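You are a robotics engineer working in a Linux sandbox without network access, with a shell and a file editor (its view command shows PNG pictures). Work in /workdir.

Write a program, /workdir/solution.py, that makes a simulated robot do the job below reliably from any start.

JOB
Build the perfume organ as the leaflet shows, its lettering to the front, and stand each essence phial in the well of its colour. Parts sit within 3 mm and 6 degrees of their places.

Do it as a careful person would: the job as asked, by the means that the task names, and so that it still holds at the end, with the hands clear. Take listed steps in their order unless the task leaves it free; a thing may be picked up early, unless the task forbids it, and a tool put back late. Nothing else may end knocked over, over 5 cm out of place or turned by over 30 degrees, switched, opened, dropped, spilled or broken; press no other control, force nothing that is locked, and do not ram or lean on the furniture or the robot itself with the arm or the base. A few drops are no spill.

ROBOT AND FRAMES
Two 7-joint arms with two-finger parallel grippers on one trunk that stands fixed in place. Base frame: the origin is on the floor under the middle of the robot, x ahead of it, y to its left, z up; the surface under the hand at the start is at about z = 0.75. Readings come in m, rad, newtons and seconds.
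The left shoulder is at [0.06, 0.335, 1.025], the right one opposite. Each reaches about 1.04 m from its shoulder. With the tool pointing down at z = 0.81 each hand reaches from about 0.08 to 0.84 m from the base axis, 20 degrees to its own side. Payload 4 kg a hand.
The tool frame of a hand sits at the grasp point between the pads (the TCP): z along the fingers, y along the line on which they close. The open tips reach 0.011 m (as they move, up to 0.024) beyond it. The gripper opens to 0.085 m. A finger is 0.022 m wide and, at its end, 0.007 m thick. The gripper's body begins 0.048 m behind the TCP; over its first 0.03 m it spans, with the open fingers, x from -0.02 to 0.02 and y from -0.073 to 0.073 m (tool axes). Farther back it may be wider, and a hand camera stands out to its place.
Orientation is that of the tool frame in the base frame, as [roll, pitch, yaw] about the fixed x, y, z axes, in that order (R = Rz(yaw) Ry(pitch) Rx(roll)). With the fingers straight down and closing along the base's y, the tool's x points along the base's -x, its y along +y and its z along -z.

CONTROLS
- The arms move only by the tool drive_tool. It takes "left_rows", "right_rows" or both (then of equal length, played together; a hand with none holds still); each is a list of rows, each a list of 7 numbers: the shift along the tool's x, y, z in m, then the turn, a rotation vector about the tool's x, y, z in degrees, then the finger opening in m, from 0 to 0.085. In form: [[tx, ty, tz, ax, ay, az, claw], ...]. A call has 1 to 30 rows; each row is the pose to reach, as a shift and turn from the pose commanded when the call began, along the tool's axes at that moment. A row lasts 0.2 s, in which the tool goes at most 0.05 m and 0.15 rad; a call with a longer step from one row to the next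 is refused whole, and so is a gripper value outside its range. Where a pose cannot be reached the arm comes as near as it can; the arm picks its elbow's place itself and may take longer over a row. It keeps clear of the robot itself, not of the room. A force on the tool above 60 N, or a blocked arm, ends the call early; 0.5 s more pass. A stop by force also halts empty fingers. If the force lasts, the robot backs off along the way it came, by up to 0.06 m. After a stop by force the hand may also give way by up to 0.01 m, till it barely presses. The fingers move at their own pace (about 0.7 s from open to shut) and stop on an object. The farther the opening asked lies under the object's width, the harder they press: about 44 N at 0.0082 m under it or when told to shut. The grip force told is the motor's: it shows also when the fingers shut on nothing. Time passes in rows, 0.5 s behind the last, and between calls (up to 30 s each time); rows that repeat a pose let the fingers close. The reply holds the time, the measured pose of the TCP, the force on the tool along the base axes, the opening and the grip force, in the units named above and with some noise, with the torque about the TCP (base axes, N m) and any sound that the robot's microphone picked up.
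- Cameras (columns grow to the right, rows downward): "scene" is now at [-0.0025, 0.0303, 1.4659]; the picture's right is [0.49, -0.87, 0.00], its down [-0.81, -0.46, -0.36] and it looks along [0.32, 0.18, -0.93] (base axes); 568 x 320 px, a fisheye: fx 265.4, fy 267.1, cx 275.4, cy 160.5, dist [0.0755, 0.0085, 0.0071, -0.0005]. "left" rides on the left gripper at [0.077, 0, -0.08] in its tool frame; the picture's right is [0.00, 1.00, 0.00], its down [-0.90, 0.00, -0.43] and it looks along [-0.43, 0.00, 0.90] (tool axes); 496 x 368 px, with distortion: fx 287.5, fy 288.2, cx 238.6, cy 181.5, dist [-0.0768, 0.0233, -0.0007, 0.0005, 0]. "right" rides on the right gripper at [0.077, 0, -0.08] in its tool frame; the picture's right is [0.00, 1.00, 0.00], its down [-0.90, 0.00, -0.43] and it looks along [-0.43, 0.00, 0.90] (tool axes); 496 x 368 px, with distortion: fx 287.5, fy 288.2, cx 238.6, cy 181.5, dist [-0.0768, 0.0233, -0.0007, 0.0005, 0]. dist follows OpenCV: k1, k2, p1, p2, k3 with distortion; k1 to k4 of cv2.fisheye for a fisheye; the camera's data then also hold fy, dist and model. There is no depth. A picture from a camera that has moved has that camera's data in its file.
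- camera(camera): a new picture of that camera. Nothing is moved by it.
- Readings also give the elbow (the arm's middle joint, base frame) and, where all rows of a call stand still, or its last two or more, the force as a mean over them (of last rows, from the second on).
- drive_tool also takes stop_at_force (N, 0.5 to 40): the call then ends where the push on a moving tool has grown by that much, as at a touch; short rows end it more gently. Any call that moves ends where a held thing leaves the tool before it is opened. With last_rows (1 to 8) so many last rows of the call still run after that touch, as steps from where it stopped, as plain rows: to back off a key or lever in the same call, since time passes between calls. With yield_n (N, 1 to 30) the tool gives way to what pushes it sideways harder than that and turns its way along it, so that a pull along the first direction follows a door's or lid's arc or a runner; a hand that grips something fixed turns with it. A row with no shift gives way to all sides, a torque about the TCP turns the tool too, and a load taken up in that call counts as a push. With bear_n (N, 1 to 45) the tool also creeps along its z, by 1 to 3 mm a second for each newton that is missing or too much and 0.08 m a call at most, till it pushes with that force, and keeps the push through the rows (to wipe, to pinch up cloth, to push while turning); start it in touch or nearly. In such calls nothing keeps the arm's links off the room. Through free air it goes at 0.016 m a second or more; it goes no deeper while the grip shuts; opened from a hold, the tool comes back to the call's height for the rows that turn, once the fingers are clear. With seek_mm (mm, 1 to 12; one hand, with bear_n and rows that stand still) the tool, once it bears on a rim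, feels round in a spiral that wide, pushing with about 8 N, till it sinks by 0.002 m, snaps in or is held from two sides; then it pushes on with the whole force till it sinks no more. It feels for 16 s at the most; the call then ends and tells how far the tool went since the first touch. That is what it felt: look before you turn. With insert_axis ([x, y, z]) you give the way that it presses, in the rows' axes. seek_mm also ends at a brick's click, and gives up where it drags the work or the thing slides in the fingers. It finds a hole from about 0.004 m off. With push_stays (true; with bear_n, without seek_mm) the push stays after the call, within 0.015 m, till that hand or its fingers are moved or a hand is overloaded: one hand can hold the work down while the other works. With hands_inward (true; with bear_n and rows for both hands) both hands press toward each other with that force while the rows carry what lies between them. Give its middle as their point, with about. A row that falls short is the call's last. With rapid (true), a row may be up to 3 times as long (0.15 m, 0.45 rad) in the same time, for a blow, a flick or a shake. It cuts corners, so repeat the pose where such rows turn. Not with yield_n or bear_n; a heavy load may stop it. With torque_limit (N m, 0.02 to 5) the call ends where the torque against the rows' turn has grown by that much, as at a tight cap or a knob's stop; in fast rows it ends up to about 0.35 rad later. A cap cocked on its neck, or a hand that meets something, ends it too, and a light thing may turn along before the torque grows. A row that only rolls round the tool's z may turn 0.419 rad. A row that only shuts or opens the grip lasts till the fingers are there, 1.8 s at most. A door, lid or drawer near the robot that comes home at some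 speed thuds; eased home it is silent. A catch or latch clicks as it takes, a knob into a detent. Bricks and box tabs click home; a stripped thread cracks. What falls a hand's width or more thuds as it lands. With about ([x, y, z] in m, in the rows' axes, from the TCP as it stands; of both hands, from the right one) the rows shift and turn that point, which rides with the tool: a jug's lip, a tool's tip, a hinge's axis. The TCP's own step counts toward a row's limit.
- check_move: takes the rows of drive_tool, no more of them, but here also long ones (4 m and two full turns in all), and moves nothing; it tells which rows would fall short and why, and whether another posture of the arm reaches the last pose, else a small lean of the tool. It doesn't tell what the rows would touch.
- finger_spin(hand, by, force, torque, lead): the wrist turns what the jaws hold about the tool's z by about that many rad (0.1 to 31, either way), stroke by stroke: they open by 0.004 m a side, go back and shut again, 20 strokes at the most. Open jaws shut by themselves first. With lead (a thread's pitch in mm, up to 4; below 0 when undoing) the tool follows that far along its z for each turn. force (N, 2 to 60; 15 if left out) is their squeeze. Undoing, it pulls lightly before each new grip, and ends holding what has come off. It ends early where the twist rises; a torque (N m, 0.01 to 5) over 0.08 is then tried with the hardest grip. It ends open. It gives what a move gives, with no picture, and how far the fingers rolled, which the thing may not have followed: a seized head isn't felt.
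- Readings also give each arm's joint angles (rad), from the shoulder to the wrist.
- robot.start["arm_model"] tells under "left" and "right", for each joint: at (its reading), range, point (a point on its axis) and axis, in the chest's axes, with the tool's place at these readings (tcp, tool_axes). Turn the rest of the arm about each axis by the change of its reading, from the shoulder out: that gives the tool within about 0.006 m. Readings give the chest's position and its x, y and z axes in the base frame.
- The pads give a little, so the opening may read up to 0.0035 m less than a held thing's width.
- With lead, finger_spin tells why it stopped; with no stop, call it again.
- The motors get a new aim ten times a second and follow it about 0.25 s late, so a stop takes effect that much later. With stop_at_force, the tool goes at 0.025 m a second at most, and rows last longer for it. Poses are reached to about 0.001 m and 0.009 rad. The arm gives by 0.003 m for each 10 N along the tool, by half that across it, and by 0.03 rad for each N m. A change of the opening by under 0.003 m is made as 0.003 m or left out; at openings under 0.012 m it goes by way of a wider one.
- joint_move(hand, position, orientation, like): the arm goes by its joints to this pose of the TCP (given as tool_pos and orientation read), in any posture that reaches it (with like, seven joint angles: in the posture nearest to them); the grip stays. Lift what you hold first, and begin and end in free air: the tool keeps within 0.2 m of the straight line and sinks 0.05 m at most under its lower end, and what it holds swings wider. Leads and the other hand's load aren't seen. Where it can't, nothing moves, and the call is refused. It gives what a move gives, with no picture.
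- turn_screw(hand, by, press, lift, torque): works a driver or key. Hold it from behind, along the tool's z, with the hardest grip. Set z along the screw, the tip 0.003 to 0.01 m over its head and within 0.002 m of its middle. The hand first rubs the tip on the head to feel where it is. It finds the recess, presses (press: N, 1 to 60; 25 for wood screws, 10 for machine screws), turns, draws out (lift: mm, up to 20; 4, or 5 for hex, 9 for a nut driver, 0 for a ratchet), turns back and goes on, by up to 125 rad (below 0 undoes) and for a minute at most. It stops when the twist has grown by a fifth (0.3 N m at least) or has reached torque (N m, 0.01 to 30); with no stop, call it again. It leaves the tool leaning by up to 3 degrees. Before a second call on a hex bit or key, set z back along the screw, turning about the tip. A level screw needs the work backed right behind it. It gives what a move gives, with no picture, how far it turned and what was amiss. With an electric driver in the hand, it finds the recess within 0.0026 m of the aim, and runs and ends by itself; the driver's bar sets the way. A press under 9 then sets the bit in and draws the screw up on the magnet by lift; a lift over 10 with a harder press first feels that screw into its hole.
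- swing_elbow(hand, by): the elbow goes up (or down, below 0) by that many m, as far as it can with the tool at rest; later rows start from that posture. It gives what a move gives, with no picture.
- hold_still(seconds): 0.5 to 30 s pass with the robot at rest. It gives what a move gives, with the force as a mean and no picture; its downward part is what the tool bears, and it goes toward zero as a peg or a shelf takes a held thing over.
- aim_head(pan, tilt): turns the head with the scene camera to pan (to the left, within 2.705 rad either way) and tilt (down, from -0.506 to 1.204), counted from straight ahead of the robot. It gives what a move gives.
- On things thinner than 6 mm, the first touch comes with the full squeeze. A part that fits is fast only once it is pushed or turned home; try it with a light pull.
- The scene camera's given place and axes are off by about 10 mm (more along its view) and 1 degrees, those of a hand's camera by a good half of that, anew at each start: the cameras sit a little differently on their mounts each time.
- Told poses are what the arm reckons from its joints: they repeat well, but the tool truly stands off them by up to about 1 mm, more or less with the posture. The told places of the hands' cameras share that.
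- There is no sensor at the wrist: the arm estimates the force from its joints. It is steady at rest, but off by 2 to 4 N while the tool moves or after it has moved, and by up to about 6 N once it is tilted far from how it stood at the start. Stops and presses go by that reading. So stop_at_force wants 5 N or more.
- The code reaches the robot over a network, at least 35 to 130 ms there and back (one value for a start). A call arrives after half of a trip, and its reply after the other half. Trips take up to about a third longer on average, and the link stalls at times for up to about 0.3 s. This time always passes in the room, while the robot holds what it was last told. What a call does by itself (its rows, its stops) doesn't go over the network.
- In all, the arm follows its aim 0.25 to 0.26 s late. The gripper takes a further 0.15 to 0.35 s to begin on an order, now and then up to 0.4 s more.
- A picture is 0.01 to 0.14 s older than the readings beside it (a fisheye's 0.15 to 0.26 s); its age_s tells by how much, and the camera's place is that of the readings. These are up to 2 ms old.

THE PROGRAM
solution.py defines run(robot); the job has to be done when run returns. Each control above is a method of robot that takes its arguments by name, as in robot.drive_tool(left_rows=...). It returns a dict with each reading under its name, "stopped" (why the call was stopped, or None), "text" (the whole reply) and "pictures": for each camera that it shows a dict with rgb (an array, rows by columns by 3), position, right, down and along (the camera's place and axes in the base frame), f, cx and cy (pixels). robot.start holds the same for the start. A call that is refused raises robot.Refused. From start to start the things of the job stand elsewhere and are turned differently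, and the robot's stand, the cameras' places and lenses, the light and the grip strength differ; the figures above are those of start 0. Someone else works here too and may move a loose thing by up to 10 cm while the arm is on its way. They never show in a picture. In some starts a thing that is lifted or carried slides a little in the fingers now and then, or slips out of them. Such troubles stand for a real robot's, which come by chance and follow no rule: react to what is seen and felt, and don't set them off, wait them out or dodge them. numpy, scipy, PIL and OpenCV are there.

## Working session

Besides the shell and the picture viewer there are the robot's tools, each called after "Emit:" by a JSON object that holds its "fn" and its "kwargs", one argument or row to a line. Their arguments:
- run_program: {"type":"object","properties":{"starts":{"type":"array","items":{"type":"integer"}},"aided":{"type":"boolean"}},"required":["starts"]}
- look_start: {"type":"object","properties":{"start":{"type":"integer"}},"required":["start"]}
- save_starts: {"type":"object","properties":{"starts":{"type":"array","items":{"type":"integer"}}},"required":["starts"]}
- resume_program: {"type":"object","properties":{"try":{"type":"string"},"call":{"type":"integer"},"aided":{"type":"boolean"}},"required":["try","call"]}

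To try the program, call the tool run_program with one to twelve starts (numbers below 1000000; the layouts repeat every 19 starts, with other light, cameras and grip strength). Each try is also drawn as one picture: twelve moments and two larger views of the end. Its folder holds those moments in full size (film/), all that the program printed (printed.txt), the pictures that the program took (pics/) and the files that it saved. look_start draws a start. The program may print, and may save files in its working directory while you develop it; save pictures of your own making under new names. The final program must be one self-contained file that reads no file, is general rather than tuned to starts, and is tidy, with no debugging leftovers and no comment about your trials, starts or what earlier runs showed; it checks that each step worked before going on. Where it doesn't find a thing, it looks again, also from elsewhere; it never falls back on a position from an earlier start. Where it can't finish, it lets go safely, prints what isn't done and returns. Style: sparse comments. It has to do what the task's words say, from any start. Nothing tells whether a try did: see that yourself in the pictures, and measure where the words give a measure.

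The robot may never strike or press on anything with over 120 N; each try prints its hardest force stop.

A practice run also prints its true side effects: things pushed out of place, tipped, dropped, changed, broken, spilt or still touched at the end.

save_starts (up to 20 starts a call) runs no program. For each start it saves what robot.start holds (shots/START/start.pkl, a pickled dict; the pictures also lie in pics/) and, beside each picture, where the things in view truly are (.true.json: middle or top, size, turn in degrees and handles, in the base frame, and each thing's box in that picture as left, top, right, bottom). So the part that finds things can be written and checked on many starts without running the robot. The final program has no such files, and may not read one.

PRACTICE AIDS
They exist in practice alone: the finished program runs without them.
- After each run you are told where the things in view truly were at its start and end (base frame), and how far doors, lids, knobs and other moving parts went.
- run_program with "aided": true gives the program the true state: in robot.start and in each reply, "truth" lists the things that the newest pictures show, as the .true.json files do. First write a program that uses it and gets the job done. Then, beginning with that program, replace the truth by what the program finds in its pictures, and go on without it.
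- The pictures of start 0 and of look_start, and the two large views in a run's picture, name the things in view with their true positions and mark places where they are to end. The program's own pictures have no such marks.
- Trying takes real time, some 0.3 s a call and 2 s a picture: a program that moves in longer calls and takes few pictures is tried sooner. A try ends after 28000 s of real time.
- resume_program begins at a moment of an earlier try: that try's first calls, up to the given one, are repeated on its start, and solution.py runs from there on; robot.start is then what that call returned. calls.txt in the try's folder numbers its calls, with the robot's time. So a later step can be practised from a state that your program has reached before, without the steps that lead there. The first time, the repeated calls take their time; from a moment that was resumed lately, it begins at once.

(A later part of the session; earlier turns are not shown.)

View /workdir/runs/022_start28/film.png

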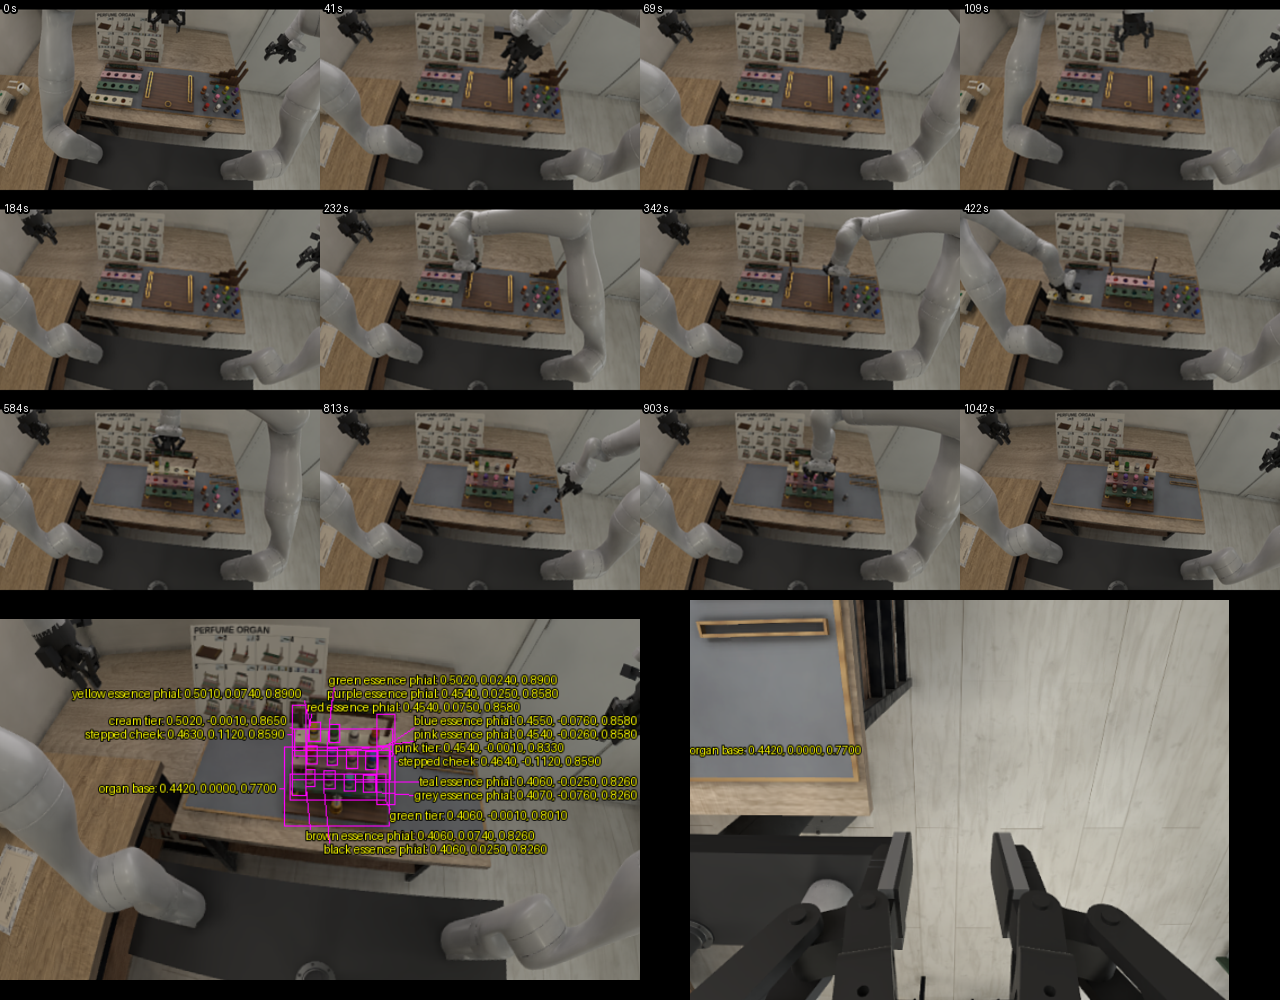

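```bash
cd /workdir && cat > dev/stat.py <<'E'
import glob,re,sys,collections,numpy as np
np.set_printoptions(precision=1,suppress=True,linewidth=170)
num=lambda s:np.array([float(x) for x in re.findall(r'-?\d+\.\d*(?:e[-+]\d+)?',s)])
R=collections.defaultdict(list)
for d in sorted(sum((glob.glob('/workdir/runs/'+p+'*') for p in sys.argv[2:]),[])):
    cur=None
    for l in open(d+'/log.txt'):
        m=re.match(r'(\w+ )?(cheek|tier|crest|phial|pot) (left|right) .*call',l)
        if m: cur=dict(run=d[-11:],kind=m[2],arm=m[3],ev=[],name=l.split(' '+m[3]+' ')[0]); R[m[2]].append(cur)
        elif cur and re.match(r' (in|BLOCKED|SEEK) ',l): cur['ev'].append((l.split()[0],num(l.split(']')[0])))
for k,v in R.items():
    v=[c for c in v if c['ev']]; print(k,len(v),'blocked',sum(c['ev'][0][0]!='in' for c in v),'twice',sum(len(c['ev'])>2 for c in v),'mean in',np.mean([c['ev'][0][1] for c in v if c['ev'][0][0]=='in'],0),'sd',np.std([c['ev'][0][1] for c in v if c['ev'][0][0]=='in'],0))
for c in R[sys.argv[1]]:
    if c['ev'] and (sys.argv[1]=='cheek' or c['ev'][0][0]!='in'): print(c['run'],c['name'],c['arm'],*['%s %s'%(a[:2],b[:4]) for a,b in c['ev']])
E
python3 dev/stat.py cheek 016 021 022; grep -n -B12 -A16 "TROUBLE 460" runs/022_start31/log.txt | grep -v "nb " | cut -c1-140; grep -n -B4 -A1 "TROUBLE 488" runs/022_start31/log.txt | cut -c1-140
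```

```text
cheek 25 blocked 9 twice 1 mean in [-0.1 -0.1  0.8 -2.9 -0.5 -0.2] sd [0.3 0.3 0.3 1.8 2.5 2.2]
tier 32 blocked 1 twice 0 mean in [ 0.   0.3  0.3  1.3 -0.4 -0.2] sd [0.4 0.4 0.4 3.3 4.  2.8]
crest 16 blocked 3 twice 2 mean in [-0.1  0.1 -0.2  1.3  0.2  0.4] sd [0.3 0.3 1.5 2.  4.6 2.6]
phial 127 blocked 0 twice 0 mean in [-0.   0.  -0.7  0.4 -0.4 -0. ] sd [0.4 0.4 0.3 3.3 3.4 2.9]
pot 11 blocked 4 twice 1 mean in [ 0.4  0.  -0.1  2.2 -2.7  0.6] sd [0.3 0.4 0.3 3.8 1.9 3.3]
016_start21 left cheek right in [-0.5 -0.2  1.  -6.3]
016_start21 right cheek right in [ 0.4 -0.5  1.1 -2.2]
016_start23 left cheek right BL [ 0.  -0.   8.8 -3.8] SE [  0.2   0.3   4.4 -40.8] BL [-0.2  1.   7.9  3.2] SE [-0.5  1.5  0.4 22.2]
016_start23 right cheek right in [-0.1 -0.2  0.7 -1.1]
016_start24 left cheek right BL [0.3 1.1 5.3 3.7] SE [ 0.7  1.6  1.3 -5.3]
016_start24 right cheek right in [-0.2  0.7  0.6 -3.4]
016_start25 left cheek right in [ 0.2 -0.4  0.5 -4.7]
016_start25 right cheek right in [-0.2 -0.4  0.3 -5.4]
021_start23 left cheek right in [-0.  -0.1  1.  -2. ]
021_start23 right cheek right in [ 0.4 -0.2  0.5 -0.7]
021_start25 left cheek right BL [ 0.2 -0.2  8.  -2. ] SE [-0.2 -0.   0.6 -1. ]
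021_start25 right cheek right in [ 0.1 -0.3  0.6 -4. ]
021_start26 left cheek right BL [ 0.1  0.2  7.5 -8.8] SE [-0.3  0.9 -0.1 10.2]
021_start26 right cheek right BL [-1.  -0.1  9.6 -1.7] SE [ 0.2 -0.2  0.7 -4.6]
021_start27 left cheek right in [-0.3 -0.   0.8 -0.5]
021_start27 right cheek right in [ 0.1  0.1  1.1 -5.8]
022_start27 left cheek right in [ 0.3  0.   0.7 -2.9]
022_start27 right cheek right in [-0.5  0.3  1.1 -2.9]
022_start28 left cheek right BL [-0.2 -0.8  7.7 -6.7] SE [ -0.4   2.9   2.3 -13.7]
022_start28 left cheek left in [ 0.3 -0.   1.3 -1.7]
022_start28 right cheek right BL [ 0.2  1.1  5.4 -4.1] SE [ -0.3   1.5   0.9 -18.1]
022_start29 left cheek left BL [-0.   0.6  7.1 -2.3] SE [ 0.6  1.6  1.  -6.3]
022_start29 right cheek right in [-0.5  0.2  0.7 -1.7]
022_start31 left cheek left BL [-0.2  1.   6.  -4.4] SE [ -0.4   1.5   0.9 -27.4]
022_start31 right cheek right in [-0.4 -0.2  1.1 -1.3]
283- seat 0.78 64 [ 0.2  0.1  0.   0.   0.  -0. ]
284- in [-0.6  0.5 -0.8  1.1 -0.8  1.1] [ 3.2 -0.9 -0.8] stopped in row 20 
285-  confirm grey phial [135] 0.88 0.85 80 hue 0.0 [-1.4  0.4 -0.3 -0.1 -0.6  0.1]
286-strip pot right 2.4 call 447
287-   refit | 0.66 0.62 39 [ 0.   0.1 -0.2  0.3 -0.  -0. ] | 0.66 0.66 40 [ 0.3  0.8 -1.2 26.4  5.1  0.5]
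288-  confirm strip pot [136] 0.66 0.62 39 hue 0.1 [ 0.  -0.1 -0.2 -0.3 -0.1 -0. ]
289-   refit | 0.72 0.71 39 [ 0.3  0.  -0.3  0.2 -0.2 -0. ] | 0.72 0.70 39 [ 0.6  0.1 -0.9  3.2 -2.7  0. ]
290-  confirm strip pot [137] 0.72 0.71 39 hue 0.3 [-0.2 -0.2 -0.3 -0.3  0.1 -0. ]
291-  confirm strip pot [138] 0.82 0.75 39 hue 0.1 [-0.3 -0.5 -0.5 -0.   0.4 -0. ]
292- grip 23.1 [ 4.1 -0.5 -2.9]
293- hand 139 0.99 0.99 16 [ 0.   0.2  0.1 -0.  -0.1 -0. ]
294- seat 0.49 123 [ 0.2  0.1 -0.9 -0.  -0.2 -2.1]
295:TROUBLE 460 ('the base is not where it was',) None
296- hand 140 1.00 1.00 16 [-0.1 -0.   0.1  0.  -0.3  0. ]
297-   refit | 0.67 0.51 39 [-0.9 -0.4 -0.  -0.   0.1  0. ] | 0.70 0.51 40 [-0.5 -0.2 -3.6 -0.3 89.4 -0. ]
298-  confirm strip pot [141] 0.67 0.51 39 hue 0.1 [ 0.6  0.8 -0.   0.1 -0.   0. ]
299-   refit | 0.75 0.70 2182 [-0.1  0.2 -0.3  1.3  1.6 -2.2] | 0.75 0.70 2178 [-0.1  0.2 -0.3  1.3  1.9 -2.1]
300-  confirm base [142, 143, 144, 145, 146, 147] 0.75 0.70 2182 hue 0.0 [ 0.2  0.1 -0.3  1.6 -1.3 -2.2]
301-  confirm yellow phial [142, 143, 144, 145, 146, 147] 0.81 0.79 316 hue 0.2 [ 0.3 -0.   0.5  1.8 -0.9 -0.3]
302-  confirm green phial [142, 143, 144, 145, 146, 147] 0.78 0.72 282 hue 1.2 [ 0.4  0.2  0.7  0.4 -1.8 -0.1]
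303-  confirm white phial [142, 143, 144, 145, 146, 147] 0.80 0.79 223 hue 0.4 [-0.2  0.9  0.  -0.5 -1.4 -0. ]
304-  confirm orange phial [142, 143, 144, 145, 146, 147] 0.80 0.76 358 hue 1.1 [-0.4  0.6  0.5 -1.  -2.  -0.2]
305-  confirm red phial [142, 143, 144, 145, 146, 147] 0.83 0.81 305 hue 0.0 [ 0.5  0.2  0.2  0.4 -0.8 -0. ]
306-  confirm purple phial [142, 143, 144, 145, 146, 147] 0.88 0.84 303 hue 0.1 [-0.   0.3 -0.   0.1 -1.4 -0. ]
307-  confirm pink phial [142, 143, 144, 145, 146, 147] 0.77 0.75 350 hue 0.1 [ 0.1 -0.1  0.2 -0.5 -1.6  0.1]
308-  confirm blue phial [142, 143, 144, 145, 146, 147] 0.84 0.81 451 hue 0.3 [-0.3  0.3  0.1 -1.2 -1.7  0. ]
309-   refit | 0.74 0.70 238 [ 1.8  0.   0.1  0.7 -0.3  0.1] | 0.74 0.70 238 [ 2.2  1.2  0.1 25.2 -7.3 -0. ]
310-  confirm brown phial [142, 143, 144, 145, 146, 147] 0.74 0.70 238 hue 0.1 [-1.8  0.   0.1 -0.7  0.3  0.1]
311-   refit | 0.53 0.45 245 [-0.   0.3  0.3  0.1  0.2 -0. ] | 0.56 0.48 241 [-0.6  0.6  0.3  7.5 14.5 -0. ]
315-  confirm strip pot [142, 143, 144, 145, 146, 147] 0.80 0.78 136 hue 0.2 [ 0.5  0.3  1.4  0.1  0.4 -0. ]
316-strip pot right 3.2 call 482
317-   refit | 0.38 0.32 27 [-3.1 -0.7  0.1  0.   0.2  0. ] | 0.58 0.42 39 [ -3.7  -1.1  -0.2 -34.8 143.3   2.5]
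318-  confirm strip pot [148] 0.38 0.32 27 hue 1.6 [ 1.   3.1  0.1  0.1 -0.1  0. ]
319:TROUBLE 488 ('the strip pot is not where it was',) None
320-   refit | 0.65 0.58 237 [ 0.4  0.3 -0.4  0.4  0.6  0.1] | 0.66 0.61 240 [ 0.   1.1 -0.4 17.1  8.7  0.6]
```

```bash
cd /workdir && ls && wc -l src/*.py && cat dev/mk.sh && cat dev/dbg.py && cat dev/sum.sh
```

```text
data
dev
pics
runs
shots
solution.py
src
start0
v
   92 src/a_geom.py
  311 src/b_shapes.py
  217 src/c_vision.py
  119 src/d_search.py
  208 src/e_scene.py
  149 src/f_joints.py
  131 src/g_arm.py
  138 src/h_grips.py
  112 src/i_moves.py
  160 src/j_job.py
  151 src/k_job.py
 1788 total
#!/bin/bash
# usage: mk.sh [extra files]  -> solution.py
cd /workdir; cat src/*.py "$@" > solution.py; python3 -c "import ast;ast.parse(open('solution.py').read())"

# ---- development only
import pickle, time, traceback
np.set_printoptions(precision=1,suppress=True,linewidth=200)
_T=[]; _L=[]; _V=[]; _K=[]; _N=[0,0]; _R=[None]
def dbg(*a): _L.append(' '.join(str(x) for x in a))
def calls(): return _N[0]
def seen(arm,view):
    view.n=len(_V); p=dict(_R[0]); p['rgb']=cv2.imencode('.png',p['rgb'])[1]
    _V.append(dict(side=arm.side,pic=p,width=arm.width,fix=arm.eye.fix,gain=arm.eye.gain,call=_N[0],told=arm.told,q=arm.q,world={t.name:t.T for t in _J[0].scene.things},held=arm.held and arm.held.name,grip=arm.hold))
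def keep(view,label,things,others):
    nm={BASE:'BASE',CHEEK:'CHEEK',TIER:'TIER',CREST:'CREST',PHIAL:'PHIAL',POT:'POT',LEAFLET:'LEAFLET'}
    _K.append((view.n,label,[(nm[t.shape],t.T) for t in things]))
class _Spy:
    def __init__(s,r): s.r=r; s.start=r.start; s.Refused=r.Refused; s.truth={}
    def __getattr__(s,n):
        def f(**k):
            rep=getattr(s.r,n)(**k); _N[0]+=1
            if n=='camera': _R[0]=rep['pictures'][k['camera']]
            if 'sound' in rep['text'].lower() or 'thud' in rep['text'].lower(): dbg('  SOUND',_N[0],[l for l in rep['text'].split('\n') if 'sound' in l.lower() or 'thud' in l.lower()])
            s.last=rep; s.stop=rep.get('stopped') if n!='camera' else getattr(s,'stop',None); _T.append((_N[0],n,rep.get('time_s'),rep.get('stopped'),[rep.get(a+b) for a in ('left_','right_') for b in ('tool_pos','width','contact_force')])); _N[1]=rep.get('time_s',_N[1])
            return rep
        return f
_J=[None]; _init=Job.__init__
def _i(self,robot): _J[0]=self; _init(self,robot)
Job.__init__=_i
_run=run
def run(robot):
    t0=time.time()
    try: _run(_Spy(robot))
    except Exception: dbg(traceback.format_exc()); print(traceback.format_exc()[-600:])
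    print('calls',_N[0],'sim',_N[1],'pics',len(_V),'real %.0f'%(time.time()-t0))
    open('log.txt','w').write('\n'.join(_L)+'\n'); pickle.dump(dict(views=_V,keep=_K,calls=_T),open('views.pkl','wb'))
#!/bin/bash
# sum.sh run-prefix : the eventful lines of each log
for d in /workdir/runs/$1*; do echo "== $(basename $d) $(tail -2 $d/printed.txt | tr '\n' ' ' | cut -c1-150)"; awk '/^look over/ {over=1} / call [0-9]+$/ {cur=$0; shown=0; started=1; if($0 ~ /NOTE/) print; next} /BLOCKED|SEEK|SLID|TROUBLE|SOUND|sweep|Traceback|Error|NOTE/ || (started && /  found/) { if(!shown){print cur; shown=1}; print }' $d/log.txt | cut -c1-${2:-110} | head -${3:-40}; done
```

```bash
cd /workdir && cat src/j_job.py src/k_job.py
```

```text
# ---------------------------------------------------------------- handling the parts

# how far a part sinks into its seat
DEPTH = {CHEEK: 9 * MM, TIER: 12 * MM, CREST: 12 * MM, PHIAL: 12 * MM, POT: 8 * MM}
# how far above its grip the finger tips are still clear of a part
BRINK = {CHEEK: 0.04, TIER: 0.022, CREST: 0.032, PHIAL: 0.023, POT: 0.055}
FIRM = (0.001, 0.001, 0.001, 0.002, 0.006, 0.002)
SLID = (0.006, 0.001, 0.006, 0.003, 0.15, 0.003)
SLIDES = [pose([x * MM, 0, z * MM], turn(Y, angle)) for x in (-5, 0, 5) for z in (0, 6) for angle in (-14, -7, 0, 7, 14)]
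SEATED = (0.0015, 0.0015, 0.0005, 0.001, 0.001, 0.005)


class Fitter(Workshop):
    def __init__(self, robot):
        super().__init__(robot)
        self.doubted, self.misses = set(), collections.Counter()

    def sight(self, arm, part, earlier=(), exact=True):
        """Looks whether the part is still there and measures it anew; returns the pictures that agree on it."""
        scene, views, hands = self.scene, [arm.look(exact)], [self.other(arm).hand]
        T = scene.confirm(part, views, hands)
        if T is None:
            point = part.middle
            scene.put(part, None)
            raise Trouble(f'the {part.name} is not where it was', point)
        if earlier and norm(change(part.T, T)[:2]) < 2 * MM:
            views += earlier
            T = fit(part.shape, part.T, views, scene.known(part) + hands, STANDING).T
        part.T = T
        return views

    def check_neighbours(self, part, view):
        """A loose thing that has left its place may now stand in the hand's way."""
        scene = self.scene
        for thing in scene.known(part, scene.leaflet, scene.base):
            near = norm(thing.middle - part.middle) < 0.14 + thing.shape.ball[1]
            if near and not thing.placed and (thing, part) not in self.doubted and scene.shown(thing, view):
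                found = fit(thing.shape, thing.T, [view], scene.known(thing), STANDING, reaches=WIDE)
                dbg('    nb', thing.name, view.n, '%.2f' % found.support, found.count)  # DBG
                if found.support < 0.33 and found.count > 40:
                    self.doubted.add((thing, part))
                    raise Trouble(f'the {thing.name} is not where it was', thing.middle)

    def grasp(self, part, plan, up=Z):
        """Closes the fingers on the part, coming down the direction up."""
        arm, grip = plan.arm, plan.grip

        def tool(height):
            return shifted(part.T @ grip.T, height * up)

        if not self.travel(arm, tool(HOVER)):
            raise Trouble(f'no way to the {part.name}')
        arm.fingers(grip.opening)
        start, views = arm.goal, self.sight(arm, part, exact=False)
        self.check_neighbours(part, views[0])
        try:
            arm.line(tool(BRINK[part.shape]), 0.015)
            start, views = arm.goal, self.sight(arm, part, views)
            if arm.sink(tool(0), up=up):
                if (arm.T - tool(0))[:3, 3] @ up > 3 * MM:
                    raise Trouble(f'the fingers meet something at the {part.name}', part.middle)
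                arm.line(shifted(arm.T, 3 * MM * up))
            self.sight(arm, part, views)
            arm.fingers(0)
            dbg(' grip %.1f' % (arm.width * 1000), arm.force)  # DBG
            if abs(arm.width - grip.width + 0.001) > 0.003:
                arm.fingers(grip.opening)
                raise Trouble(f'the {part.name} is not in the fingers', part.middle)
        except Trouble:
            arm.play(between(arm.goal, start, step=0.012))
            raise
        # The pads centre the part and square it up.
        slip = offset(part.T @ grip.T, arm.T) * [1, 0, 1, 0, 1, 0]
        arm.held, arm.grip, arm.hold = part, grip, inverse(nudged(grip.T, slip))

    def pick(self, part, plan):
        part.T = plan.pick
        self.grasp(part, plan)
        plan.arm.origin = part.T
        plan.arm.line(shifted(plan.arm.goal, 0.03 * Z), 0.008)

    def gauge(self, arm, spread=FIRM):
        """Looks how the held part sits in the fingers, where it may have slid."""
        view, part = arm.look(exact=True), arm.held
        found = refit(part.shape, view.tool @ arm.hold, [view], self.scene.known(part), spread, SLID,
                      [view.tool @ slide @ arm.hold for slide in SLIDES], view.tool)
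        d = offset(view.tool, found.T @ inverse(arm.hold)) * 1000  # DBG
        dbg(' SLID' if norm(d[:3]) > 2 or abs(d[4]) > 20 else ' hand', view.n, '%.2f %.2f %d %s' % (found.support, found.weakest, found.count, d))  # DBG
        part.T, arm.hold = found.T, inverse(view.tool) @ found.T
        keep(view, part.name + ' held', [part], [])  # DBG
        return view

    def hand_over(self, part, giving, taking):
        giver, taker = giving.arm, taking.arm
        if not self.travel(giver, giving.place @ giving.grip.T):
            raise Trouble(f'no way for the {part.name}')
        self.gauge(giver, (0.002, 0.002, 0.002, 0.03, 0.01, 0.004))
        self.grasp(part, taking, -(part.T @ taking.grip.T)[:3, 2])
        giver.held = taker.origin = None
        giver.fingers(giver.grip.opening)
        giver.line(backed(giver.goal, HOVER))

    def place(self, part, plan):
        arm, scene, seat = plan.arm, self.scene, part.on
        spin, depth = pose(R=(inverse(part.home) @ plan.place)[:3, :3]), DEPTH[part.shape]
        room = Room(scene, part)

        def tool(up):
            return shifted(part.home @ spin @ inverse(arm.hold), up * Z)

        def seated():
            return part.T[2, 3] - part.home[2, 3] < 4 * MM

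        def align():
            view = self.gauge(arm)
            shape, others = scene.body(seat)
            found = fit(shape, seat.T, [view], others, SEATED)
            dbg(' seat', '%.2f' % found.support, found.count, change(seat.T, found.T) * 1000)  # DBG
            keep(view, part.name + ' place', [part, Thing(seat.shape, found.T)], scene.known())  # DBG
            if found.support < 0.5 and found.count > 20:
                raise Trouble(f'the {seat.name} is not where it was', seat.middle)
            scene.put(seat, found.T)
            if min(room.gap(hand_shape(arm.grip.opening), tool(up)) for up in (0, depth, 0.03)) < 0.5 * MM:
                raise Trouble(f'the {part.name} has slid too far in the fingers')

        if not self.travel(arm, tool(depth + 0.04)):
            raise Trouble(f'no way for the {part.name}')
        for attempt in range(4):
            arm.line(tool(depth + 0.025))
            align()
            arm.drive(between(arm.goal, tool(depth + 0.02), step=0.012, angle=0.06))
            arm.sink(tool(depth + 0.004))
            align()
            arm.sink(tool(-0.003), step=MM, force=6)
            dbg(' in' if seated() else ' BLOCKED', offset(tool(0) @ arm.hold, arm.T @ arm.hold) * 1000, arm.force, str(self.robot.stop)[:18])  # DBG
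            if not seated() and (attempt or part.shape not in (TIER, CREST)):
                arm.play([arm.goal] * 3, bear_n=6, seek_mm=min(2 + attempt // 2 + self.misses[part], 4), insert_axis=(-arm.T[2, :3]).tolist())
                dbg(' SEEK', offset(tool(0) @ arm.hold, arm.T @ arm.hold) * 1000, arm.force, str(self.robot.stop)[:60])  # DBG
            if seated():
                return self.release(arm, part.home @ spin)
            arm.rise(0.012)
        self.misses[part] += 1
        raise Trouble(f'the {part.name} does not go in', seat.middle)

    def release(self, arm, T):
        part, arm.held = arm.held, None
        part.T = T
        arm.fingers(arm.grip.opening)
        arm.rise(HOVER)
        self.sight(arm, part)

    def set_down(self, arm, places):
        T = next((T for T in places if self.travel(arm, shifted(T @ inverse(arm.hold), 0.05 * Z))), None)
        if T is None:
            raise Trouble(f'no place to set the {arm.held.name} down')
        arm.line(shifted(T @ inverse(arm.hold), 0.035 * Z))
        self.gauge(arm)
        arm.sink(shifted(T @ inverse(arm.hold), -0.003 * Z), step=0.002, force=6)
        self.release(arm, T)

# ---------------------------------------------------------------- the job

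TRIES = 6
FORECOURT = [(x * MM, -0.092, BOARD * MM) for x in (-60, 60, -110, 110)]      # free places on the base


class Job(Fitter):
    def __init__(self, robot):
        super().__init__(robot)
        self.tries, self.hunts = collections.Counter(), collections.Counter()
        self.shunned = collections.defaultdict(list)
        self.plots, self.spots = [], []         # the level places where tiers and phials have stood

    def relocate(self, point):
        """Looks round a point anew."""
        scene = self.scene
        arm = min(self.arms, key=lambda arm: -arm.sign * (point[1] - MIDDLE / 2))
        spot = np.r_[point[:2], np.clip(point[2] - 0.03, scene.level, scene.level + 0.08)]
        scene.review(self.inspect(arm, spot, 0.3, (20, 70, 110, 160, 200, 290)), around(pose(spot), 0.22))

    def hunt(self, thing):
        """Looks closely where a missing thing was glimpsed and, failing that, over the whole table."""
        dbg(' sweep for', thing.name, thing.lead)  # DBG
        self.hunts[thing] += 1
        if thing.lead is not None:
            self.relocate(thing.lead)
        if thing.T is None:
            shift = (0.08, 0.0, -0.08)[self.hunts[thing] % 3]
            self.scene.review([view for arm in self.arms for view in self.sweep(arm, shift)])

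    def spare_places(self, part):
        """Poses for the part on a free, level spot: standing, or a round one also lying."""
        shape, base, room = part.shape, self.scene.base, Room(self.scene, part)
        spots, rests = list(self.plots), [UPRIGHT, HALF_TURN]
        if base.T is not None and shape is CHEEK:
            spots.append(base.T @ pose(np.array([0, CHANNEL_Y, BOARD]) * MM))
        if not shape.period:
            spots = [T @ pose(x * X) for T in spots for x in (-0.08, 0, 0.08)] + self.spots
            spots += [base.T @ pose(spot) for spot in FORECOURT if base.T is not None]
            rests = [UPRIGHT] + [pose(R=turn(Z, yaw)) @ shape.rests[1] for yaw in (0, 180, 90, 270)]
        for rest in rests:
            poses = [spot @ shifted(rest, -apply(rest, shape.ball[0]) * [1, 1, 0]) for spot in spots]
            gaps = [room.gap(shape, shifted(T, 0.02 * Z)) * (norm(change(part.T, T)[:3]) > 0.03) for T in poses]
            yield from [poses[i] for i in np.argsort(gaps)[::-1][:4] if gaps[i] > 0.015]

    def loose_near(self, part, poses, reach):
        """The loose phials and pot that come this near to the part at any of these poses, nearest first."""
        points = np.vstack([apply(T, part.shape.skin) for T in poses])
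        loose = [other for other in self.scene.known(part) if not other.shape.period and not other.placed]
        return sorted((other for other in loose if other.distance(points) < reach), key=lambda other: other.distance(points))

    def set_aside(self, parts):
        """Moves the first of these that can be moved to a spare place; returns whether there was one."""
        for part in parts:
            planner = Planner(self.scene, self.arms, part, self.shunned[part])
            for T in self.spare_places(part):
                for plan in planner.direct(T):
                    dbg(part.name, 'NOTE aside', plan.arm.side, T[:3, 3] * 1000, 'call', calls())  # DBG
                    self.pick(part, plan)
                    self.set_down(plan.arm, [plan.place])
                    return True
        return False

    def fit_part(self, part):
        start, home = part.T, part.home
        in_the_way = self.loose_near(part, [shifted(home, up * Z) for up in (-0.06, -0.03, 0, 0.03)], 2 * MM)
        if in_the_way:
            if not self.set_aside(in_the_way):
                raise Trouble(f'the {in_the_way[0].name} is in the way', in_the_way[0].middle)
            return
        planner = Planner(self.scene, self.arms, part, self.shunned[part])
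        plans = planner.direct(home) or planner.handed(home)
        if not plans:
            if not self.set_aside(self.loose_near(part, [start, home], FAR)[:2] + [part]):
                raise Trouble(f'no grip for the {part.name}', part.middle)
            return
        dbg(part.name, *['%s %.1f' % (plan.arm.side, plan.cost) for plan in plans], 'call', calls())  # DBG
        if part.shape in (TIER, PHIAL) and lean_of(start) < 1 and start[2, 3] < self.scene.level + 3 * MM:
            (self.plots if part.shape is TIER else self.spots).append(start)
        try:
            self.pick(part, plans[0])
            if len(plans) > 1:
                self.hand_over(part, *plans)
            self.place(part, plans[-1])
        except Trouble:
            self.shunned[part] += plans * (part.T is not None)
            raise

    def next_part(self):
        """The part that is due by the leaflet's order, passing over those that were tried too often."""
        scene = self.scene
        for step in scene.steps:
            due = [part for part in step if part.ready and not part.placed and not scene.bears(part) and self.tries[part] < TRIES]
            if due:
                return min(due, key=lambda part: self.tries[part] // 2)
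        return None

    def empty_hands(self):
        for arm in self.arms:
            if arm.held:
                planner = Planner(self.scene, self.arms, arm.held)
                spare = (T for at in self.spare_places(arm.held) for T in planner.best(arm, at, arm.grip)[1:] if T is not None)
                self.set_down(arm, itertools.chain([arm.origin] * (arm.origin is not None), spare))

    def build(self):
        scene, doubts, checked, troubles = self.scene, [], None, collections.Counter()
        while max(troubles.values(), default=0) <= TRIES:
            try:
                self.empty_hands()
                while doubts:
                    self.relocate(doubts.pop())
                part = self.next_part()
                lost = [thing for thing in scene.missing() if self.hunts[thing] < (TRIES if thing in (part, scene.base) else 2)]
                if lost:
                    self.hunt(lost[0])
                elif part is not None:
                    self.tries[part] += 1
                    if part.T is not None:
                        self.fit_part(part)
                elif checked != self.tries and scene.base.T is not None:
                    checked = self.tries.copy()
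                    dbg('look over', 'call', calls())  # DBG
                    self.relocate(apply(scene.base.T, [0, 0.02, 0.12]))
                else:
                    return
            except Trouble as trouble:
                dbg('TROUBLE', calls(), trouble.args, self.robot.stop)  # DBG
                print(trouble)
                troubles[str(trouble)] += 1
                doubts += [trouble.point] * (trouble.point is not None)

    def finish(self):
        """Leaves the hands empty and clear, and tells what is not done."""
        for step in (self.empty_hands, *(functools.partial(self.park, arm) for arm in self.arms)):
            try:
                step()
            except Trouble as trouble:
                print(trouble)
        left = [part.name for part in self.scene.parts if not part.placed]
        print('Not in place: ' + ', '.join(left) if left else 'The perfume organ is built and filled.')


def run(robot):
    job = Job(robot)
    try:
        job.survey()
        job.build()
    except Trouble as trouble:
        print(trouble)
    job.finish()
```

```bash
cd /workdir && cat src/a_geom.py src/b_shapes.py
```

```text
"""Builds the perfume organ of the leaflet and stands each phial in the well of its colour."""
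import collections
import functools
import itertools

import cv2
import numpy as np
from scipy.optimize import linear_sum_assignment
from scipy.spatial.transform import Rotation

MM = 0.001
X, Y, Z = np.eye(3)


# ---------------------------------------------------------------- poses

def pose(p=(0, 0, 0), R=np.eye(3)):
    T = np.eye(4)
    T[:3, :3], T[:3, 3] = R, p
    return T


def turn(axis, degrees):
    return Rotation.from_rotvec(np.multiply(axis, np.radians(degrees))).as_matrix()


def rotvec(R):
    return Rotation.from_matrix(R[:3, :3]).as_rotvec()


def inverse(T):
    return pose(-T[:3, :3].T @ T[:3, 3], T[:3, :3].T)


def apply(T, points):
    return np.asarray(points) @ T[:3, :3].T + T[:3, 3]


def shifted(T, by):
    return pose(T[:3, 3] + by, T[:3, :3])


def nudged(T, delta):
    """T after a small shift and turn along its own axes."""
    return T @ pose(delta[:3], Rotation.from_rotvec(delta[3:]).as_matrix())


def offset(A, B):
    """The nudge that takes pose A to pose B."""
    D = inverse(A) @ B
    return np.r_[D[:3, 3], rotvec(D)]


def moved(T, delta):
    """T after a small shift and turn along the base axes."""
    return pose(T[:3, 3] + delta[:3], Rotation.from_rotvec(delta[3:]).as_matrix() @ T[:3, :3])


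def change(A, B):
    """The move that takes pose A to pose B."""
    return np.r_[B[:3, 3] - A[:3, 3], rotvec(B[:3, :3] @ A[:3, :3].T)]


def adjoint(T):
    """Turns a nudge of pose T into the same nudge told in the frame that T is given in."""
    R = T[:3, :3]
    return np.block([[R, np.cross(T[:3, 3], R.T).T], [0 * R, R]])


def yaw_of(T):
    return np.degrees(np.arctan2(T[1, 0], T[0, 0]))


def lean_of(T):
    return np.degrees(np.arccos(np.clip(T[2, 2], -1, 1)))


def level(T):
    return pose(T[:3, 3], turn(Z, yaw_of(T)))


def wrap(degrees):
    return (degrees + 180) % 360 - 180


def unit(v):
    return v / np.maximum(np.linalg.norm(v, axis=-1, keepdims=True), 1e-12)


def norm(v):
    return np.linalg.norm(v, axis=-1)


# ---------------------------------------------------------------- the kit's parts (given in mm)

FAR = 0.04


class Shape:
    """Solids (for occlusion and clearance), sharp edges and round walls (for fitting)."""

    def __init__(self, period, least):
        self.period = period    # after how many degrees round its upright it looks the same
        self.least = least      # the support from which a fit counts
        self.rests = [np.eye(4)]
        self.solids, self.drums, self.bands, self.marks, self.arrises = [], [], [], [], []
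        self.edges, self.core, self.tint = np.zeros((0, 9)), np.zeros((0, 3)), None

    def box(self, x0, x1, y0, y1, z0, z1):
        self.solids.append((np.array([x0, y0, z0]) * MM, np.array([x1, y1, z1]) * MM, False))

    def drum(self, r, z0, z1):
        self.solids.append((np.array([-r, -r, z0]) * MM, np.array([r, r, z1]) * MM, True))
        self.drums.append((r * MM, z0 * MM, z1 * MM))

    def band(self, r, z, above=0):
        """A line round a wall, made out from close by; above is 1 where it is brighter above, -1 where darker."""
        self.bands.append((r * MM, z * MM, above))

    def arris(self, a, b, r, first, second):
        """The edge from a to b, rounded off with radius r, between faces that look these two ways."""
        axis = np.linspace(a, b, int(norm(np.subtract(b, a)) / 4) + 2)[1:-1] - r * (first + second)
        self.arrises.append((axis * MM, r * MM, first, second))

    def paint(self, points, tint):
        """Points at which every line of sight meets about this colour."""
        self.core, self.tint = np.array(points) * MM, tint

    def mark(self, points, facing=Z, within=180):
        """Points whose colour, seen from about this side, tells which part it is and which way round."""
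        self.marks.append((np.array(points) * MM, facing, np.cos(np.radians(within))))

    def join(self, other, at):
        self.solids += [(lo + at, hi + at, is_round) for lo, hi, is_round in other.solids]
        self.edges = np.vstack([self.edges, other.edges + np.r_[at, np.zeros(6)]])

    def lies(self, R):
        self.rests.append(pose(-Z * (self.skin @ R[2]).min(), R))

    def add_edge(self, points, tangents, brighter):
        rows = np.hstack(np.broadcast_arrays(points * MM, unit(tangents), np.asarray(brighter, float)))
        self.edges = np.vstack([self.edges, rows])

    def line(self, a, b, brighter=(0, 0, 0), step=4):
        a, b = np.array(a, float), np.array(b, float)
        length = norm(b - a)
        along = np.linspace(2, length - 2, max(4, int(length / step)))
        self.add_edge(a + np.outer(along / length, b - a), b - a, brighter)

    def outline(self, x0, x1, y0, y1, z, inside=0, step=4):
        """A level rectangle; inside is 1 where it is brighter than its surroundings, -1 where darker."""
        self.line((x0, y0, z), (x1, y0, z), inside * Y, step)
        self.line((x0, y1, z), (x1, y1, z), -inside * Y, step)
        self.line((x0, y0, z), (x0, y1, z), inside * X, step)
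        self.line((x1, y0, z), (x1, y1, z), -inside * X, step)

    def circle(self, x, y, z, r, inside=0, count=32):
        out = ring(1, count)
        self.add_edge([x, y, z] + r * out, np.cross(Z, out), -inside * out)

    def skin(self):
        """Points over the surfaces of the solids."""
        parts = []
        for lo, hi, is_round in self.solids:
            axes = [np.linspace(a, b, min(int((b - a) / 0.005) + 2, 40)) for a, b in zip(lo, hi)]
            if is_round:
                parts += [ring(hi[0], 16, z) for z in axes[2]] + [ring(hi[0] / 2, 6, hi[2])]
            else:
                for k in range(3):
                    face = [axis[[0, -1]] if i == k else axis for i, axis in enumerate(axes)]
                    parts.append(np.stack(np.meshgrid(*face), -1).reshape(-1, 3))
        return np.vstack(parts)

    def inner(self):
        """Points well inside the solids."""
        grids = [np.meshgrid(*[np.linspace(a, b, 2 * int((b - a) / 0.012) + 3)[1:-1] for a, b in zip(lo, hi)])
                 for lo, hi, _ in self.solids]
        return np.vstack([np.stack(grid, -1).reshape(-1, 3) for grid in grids])

    def ball(self):
        middle = (self.corners.min(0) + self.corners.max(0)) / 2
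        return middle, norm(self.corners - middle).max()

    def corners(self):
        return np.array([c for lo, hi, _ in self.solids for c in itertools.product(*zip(lo, hi))])

    def distance(self, points):
        """How near the points come to the solids (below zero: inside), up to a finger's length."""
        lo, hi = self.corners.min(0) - FAR, self.corners.max(0) + FAR
        points = points[((points > lo) & (points < hi)).all(1)]
        least = FAR
        for lo, hi, is_round in self.solids if len(points) else ():
            out = np.maximum(lo - points, points - hi)
            if is_round:
                out = np.c_[norm(points[:, :2]) - hi[0], out[:, 2]]
            least = min(least, (norm(np.maximum(out, 0)) + np.minimum(out.max(1), 0)).min())
        return least

    def contour(self, eye):
        """Edge samples, with the outlines of the round walls as seen from eye."""
        rows, out = [self.edges], ring(1, 36) @ turn(Z, np.degrees(np.arctan2(eye[1], eye[0])) + 5).T
        for r, z, above in self.bands if norm(eye) < 0.24 else ():
            front = out[(unit(eye - r * out - z * Z) * out).sum(1) > 0.25]
            rows.append(np.c_[r * front + z * Z, np.cross(Z, front), 0 * front + above * Z])
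        for axis, r, first, second in self.arrises:
            tangents = 0 * axis + np.cross(first, second)
            normals = unit(np.cross(tangents, eye - axis))
            normals *= np.sign(normals @ (first + second))[:, None]
            points = axis + r * normals
            plain = ~hidden(Thing(self, np.eye(4)), points, 2 * points - eye, -0.3 * MM)      # against the background
            rows.append(np.c_[points, tangents, 0 * axis][plain & (np.minimum(normals @ first, normals @ second) > -0.03)])
        for r, z0, z1 in self.drums:
            near = out @ eye > r
            rims = r * out + np.outer(np.where(near, z0, z1), Z)
            rows.append(np.c_[rims, np.cross(Z, out), 0 * out])
            if norm(eye[:2]) > 1.5 * r:
                spread = np.arccos(r / norm(eye[:2]))
                for a in np.arctan2(eye[1], eye[0]) + np.array([-spread, spread]):
                    rows.append([[r * np.cos(a), r * np.sin(a), z, 0, 0, 1, 0, 0, 0]
                                 for z in np.linspace(z0 + 1.5 * MM, z1 - 1.5 * MM, 6)])
        return np.vstack(rows)


def ring(r, count, z=0.0):
    a = np.arange(count) * 2 * np.pi / count
    return np.c_[r * np.cos(a), r * np.sin(a), np.full(count, z)]


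# Colours as (log red/green, log blue/green, log brightness); a tint also has its tolerances.
BASE_RGB = np.array([118, 88, 72])
DARK_WOOD = (0.27, -0.19, 4.2), (0.1, 0.12, 0.35)
PLATE, CREST_BACK = (-0.04, -0.15, 4.2), (0.22, -0.12, 4.35)
AMBER = (0.33, -0.72, 4.55), (0.13, 0.25, 0.4)
COLOURS = {'yellow': (0.17, -1.1, 4.98), 'green': (-0.53, -0.6, 4.69), 'white': (0.03, -0.02, 5.45),
           'orange': (0.65, -0.62, 4.92), 'red': (0.97, -0.07, 4.61), 'purple': (0.42, 0.67, 4.72),
           'pink': (0.5, 0.2, 5.24), 'blue': (-0.26, 0.61, 4.74), 'brown': (0.33, -0.23, 4.48),
           'black': (0.03, 0.01, 4.36), 'teal': (-0.86, 0.01, 4.73), 'grey': (0.0, 0.03, 5.04),
           'green tier': (-0.25, -0.19, 4.81), 'pink tier': (0.2, 0.03, 5.35), 'cream tier': (0.04, -0.1, 5.45)}
ROWS = {'green tier': ('brown', 'black', 'teal', 'grey'), 'pink tier': ('red', 'purple', 'pink', 'blue'),
        'cream tier': ('yellow', 'green', 'white', 'orange')}       # from the lowest step up, left to right

SPAN = 112                      # half the distance between the cheeks
BOARD, CHANNEL_TOP, CHANNEL_Y, RING_Y, RING_TOP = 14, 23, 21, -86, 22
STEPS = [(-81, -33, 20), (-33, 15, 52), (15, 63, 84), (63, 81, 160)]     # front, back, height
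PIN = 12
WELLS, WELL_FLOOR, TIER_TOP = (-75, -25, 25, 75), 4.3, 16.6
CREST_BAR, CREST_TOP = 9.8, 46
PHIAL_TOP, POT_TOP, STRIPS_TOP = 58, 30, 65


def base_shape():
    s = Shape(360, 0.7)
    s.box(-135, 135, -110, 110, 0, BOARD)
    for x in (-SPAN, SPAN):
        for side in (-1, 1):
            s.box(x + side * 7.5 - 2, x + side * 7.5 + 2, CHANNEL_Y - 85.5, CHANNEL_Y + 85.5, BOARD, CHANNEL_TOP)
        s.outline(x - 9.5, x + 9.5, CHANNEL_Y - 85.5, CHANNEL_Y + 85.5, CHANNEL_TOP, 1, 6)
        s.outline(x - 5.5, x + 5.5, CHANNEL_Y - 81.5, CHANNEL_Y + 81.5, CHANNEL_TOP, -1, 6)
    s.box(-15.5, 15.5, RING_Y - 15.5, RING_Y + 15.5, BOARD, RING_TOP)
    s.circle(0, RING_Y, RING_TOP, 15.5, 1)
    s.circle(0, RING_Y, RING_TOP, 12.5, -1)
    return s


def cheek_shape():
    s = Shape(360, 0.52)
    below = 9
    for front, back, top in STEPS:
        s.box(-5, 5, front, back, 0, top)
        s.box(-2.5, 2.5, (front + back) / 2 - 2.5, (front + back) / 2 + 2.5, top, top + PIN)
        for x in (-5, 5):
            s.line((x, front, top), (x, back, top), step=3)
            s.line((x, front, below), (x, front, top))
        s.line((-5, front, top), (5, front, top))
        s.line((-5, front, below), (5, front, below))
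        below = top
    s.line((-5, 81, below), (5, 81, below))
    for x in (-5, 5):
        s.line((x, 81, 9), (x, 81, below), step=8)
    s.paint([(0, y, z) for z in (15, 45, 75, 114, 150) for front, back, top in STEPS if z < top
             for y in range(front + 6, back, 10)], DARK_WOOD)
    s.mark(s.core / MM)
    for side in (-90, 90):
        s.lies(turn(Y, side))
    return s


def tier_shape():
    s = Shape(180, 0.65)
    s.box(-122, 122, -22, 22, 0, TIER_TOP)
    s.outline(-122, 122, -22, 22, TIER_TOP, 0, 6)
    s.mark([(x, y, TIER_TOP - 1) for x in (-98, -50, 0, 50, 98) for y in (-12, 0, 12)])
    for x in WELLS:
        s.circle(x, 0, TIER_TOP, 13)
        s.mark(ring(3, 8, 9) + x * X, Z, 32)
    for x in (-SPAN, SPAN):
        s.circle(x, 0, TIER_TOP, 3.2, -1, 12)
    return s


def crest_shape():
    s = Shape(180, 0.55)
    s.box(-122, 122, -9, 9, 0, CREST_BAR)
    s.box(-89, 89, -5, 5, CREST_BAR, CREST_TOP - 1)
    s.outline(-122, 122, -9, 9, CREST_BAR)
    for side in (-1, 1):
        s.circle(SPAN * side, 0, CREST_BAR, 3.65, 0, 24)
        s.line((-122, 9 * side, 0), (122, 9 * side, 0), step=8)
        s.arris((-87, 6 * side, CREST_TOP), (87, 6 * side, CREST_TOP), 3.5, side * Y, Z)
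        s.arris((90 * side, -6, CREST_TOP), (90 * side, 6, CREST_TOP), 3.5, side * X, Z)
        for end in (-1, 1):
            s.line((122 * end, 9 * side, 0), (122 * end, 9 * side, CREST_BAR))
            s.arris((90 * end, 6 * side, CREST_BAR), (90 * end, 6 * side, CREST_TOP), 3.5, side * Y, end * X)
        s.mark([(x, 6 * side, z) for x in range(-72, 73, 12) for z in (21, 26, 31)], side * Y, 76)
    s.paint([(x, 0, 9) for x in (-104, -96, 96, 104)] + [(x, 0, 45) for x in range(-80, 81, 16)], DARK_WOOD)
    s.lies(turn(X, 94.6))
    return s


def phial_shape():
    s = Shape(0, 0.52)
    s.drum(10, 42, PHIAL_TOP - 1)
    s.drum(12.5, 0.8, 36)
    for z, above in ((7.4, 0), (20.2, 1), (30.1, -1), (33.9, 0)):
        s.band(12.5, z, above)
    s.mark(ring(2.5, 8, PHIAL_TOP - 4))
    s.lies(turn(X, 90))
    return s


def pot_shape():
    s = Shape(0, 0.6)
    s.drum(12, 0, POT_TOP)
    s.box(-7, 7, -7, 7, POT_TOP, STRIPS_TOP)
    s.paint(np.vstack([ring(8, 8, 9), ring(8, 8, 18)]), AMBER)
    s.mark(s.core / MM)
    s.lies(turn(X, 90))
    return s


def leaflet_shape():
    s = Shape(360, 0.55)
    s.box(-225, 225, 0, 305, -6, 0)
    s.outline(-210, 210, 0, 300, 0, 0, 12)
    for y in (95, 184, 270):
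        s.line((-200, y, 0), (200, y, 0), step=12)
    s.outline(109, 193, 13, 81, 0, -1, 3)
    s.paint([(x, y, 0) for x in range(115, 190, 8) for y in (18, 24, 77)], DARK_WOOD)
    s.mark(s.core / MM)
    s.rests = [pose(R=turn(X, 60))]
    return s


def tip_reach(width):
    """How far the finger tips stand beyond the TCP at this opening."""
    return 0.024 - 0.057 + np.sqrt(0.057 ** 2 - (width / 2 - 0.0055) ** 2)


def hand_shape(width):
    return opened_hand(int(np.clip(round(width / MM), 0, 85)))


@functools.lru_cache(maxsize=None)
def opened_hand(width):
    s = Shape(360, 0)
    a, tip = width / 2, tip_reach(width * MM) / MM
    knuckle = 64 + 0.26 * a
    for side in (-1, 1):
        for x, y0, y1, z0, z1 in [(11, a, a + 7, tip - 8, tip), (11, a, a + 13, tip - 40, tip - 7),
                                  (15, a, a + 34, tip - 55, tip - 40),
                                  (19, 0.5 * a, (a + 40 + knuckle) / 2, tip - 70, tip - 55),
                                  (19, 0.3 * a, knuckle, -96, tip - 70)]:
            s.box(-x, x, *sorted((side * y0, side * y1)), z0, z1)
        s.line((9, side * a, tip), (-9, side * a, tip), -side * Y, 1)
        s.line((-11, side * a, tip - 3), (-11, side * a, tip - 24), -side * Y, 1)
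    s.box(-20, 20, -42, 42, -100, -48)
    s.box(-40, 40, -40, 40, -260, -98)
    s.box(-50, 50, -50, 50, -350, -260)
    s.box(-56, -30, -18, 18, -122, -80)
    s.box(38, 100, -18, 18, -125, -78)
    s.box(38, 82, -48, 48, -168, -135)
    return s


class Thing:
    def __init__(self, shape, T=None, name=''):
        self.shape, self.T, self.name = shape, T, name

    @property
    def middle(self):
        return apply(self.T, self.shape.ball[0])

    def distance(self, points):
        return self.shape.distance(apply(inverse(self.T), points))

    def clashes(self, others):
        inner = apply(self.T, self.shape.inner)
        return any(other.distance(inner) < 0 for other in others)
```

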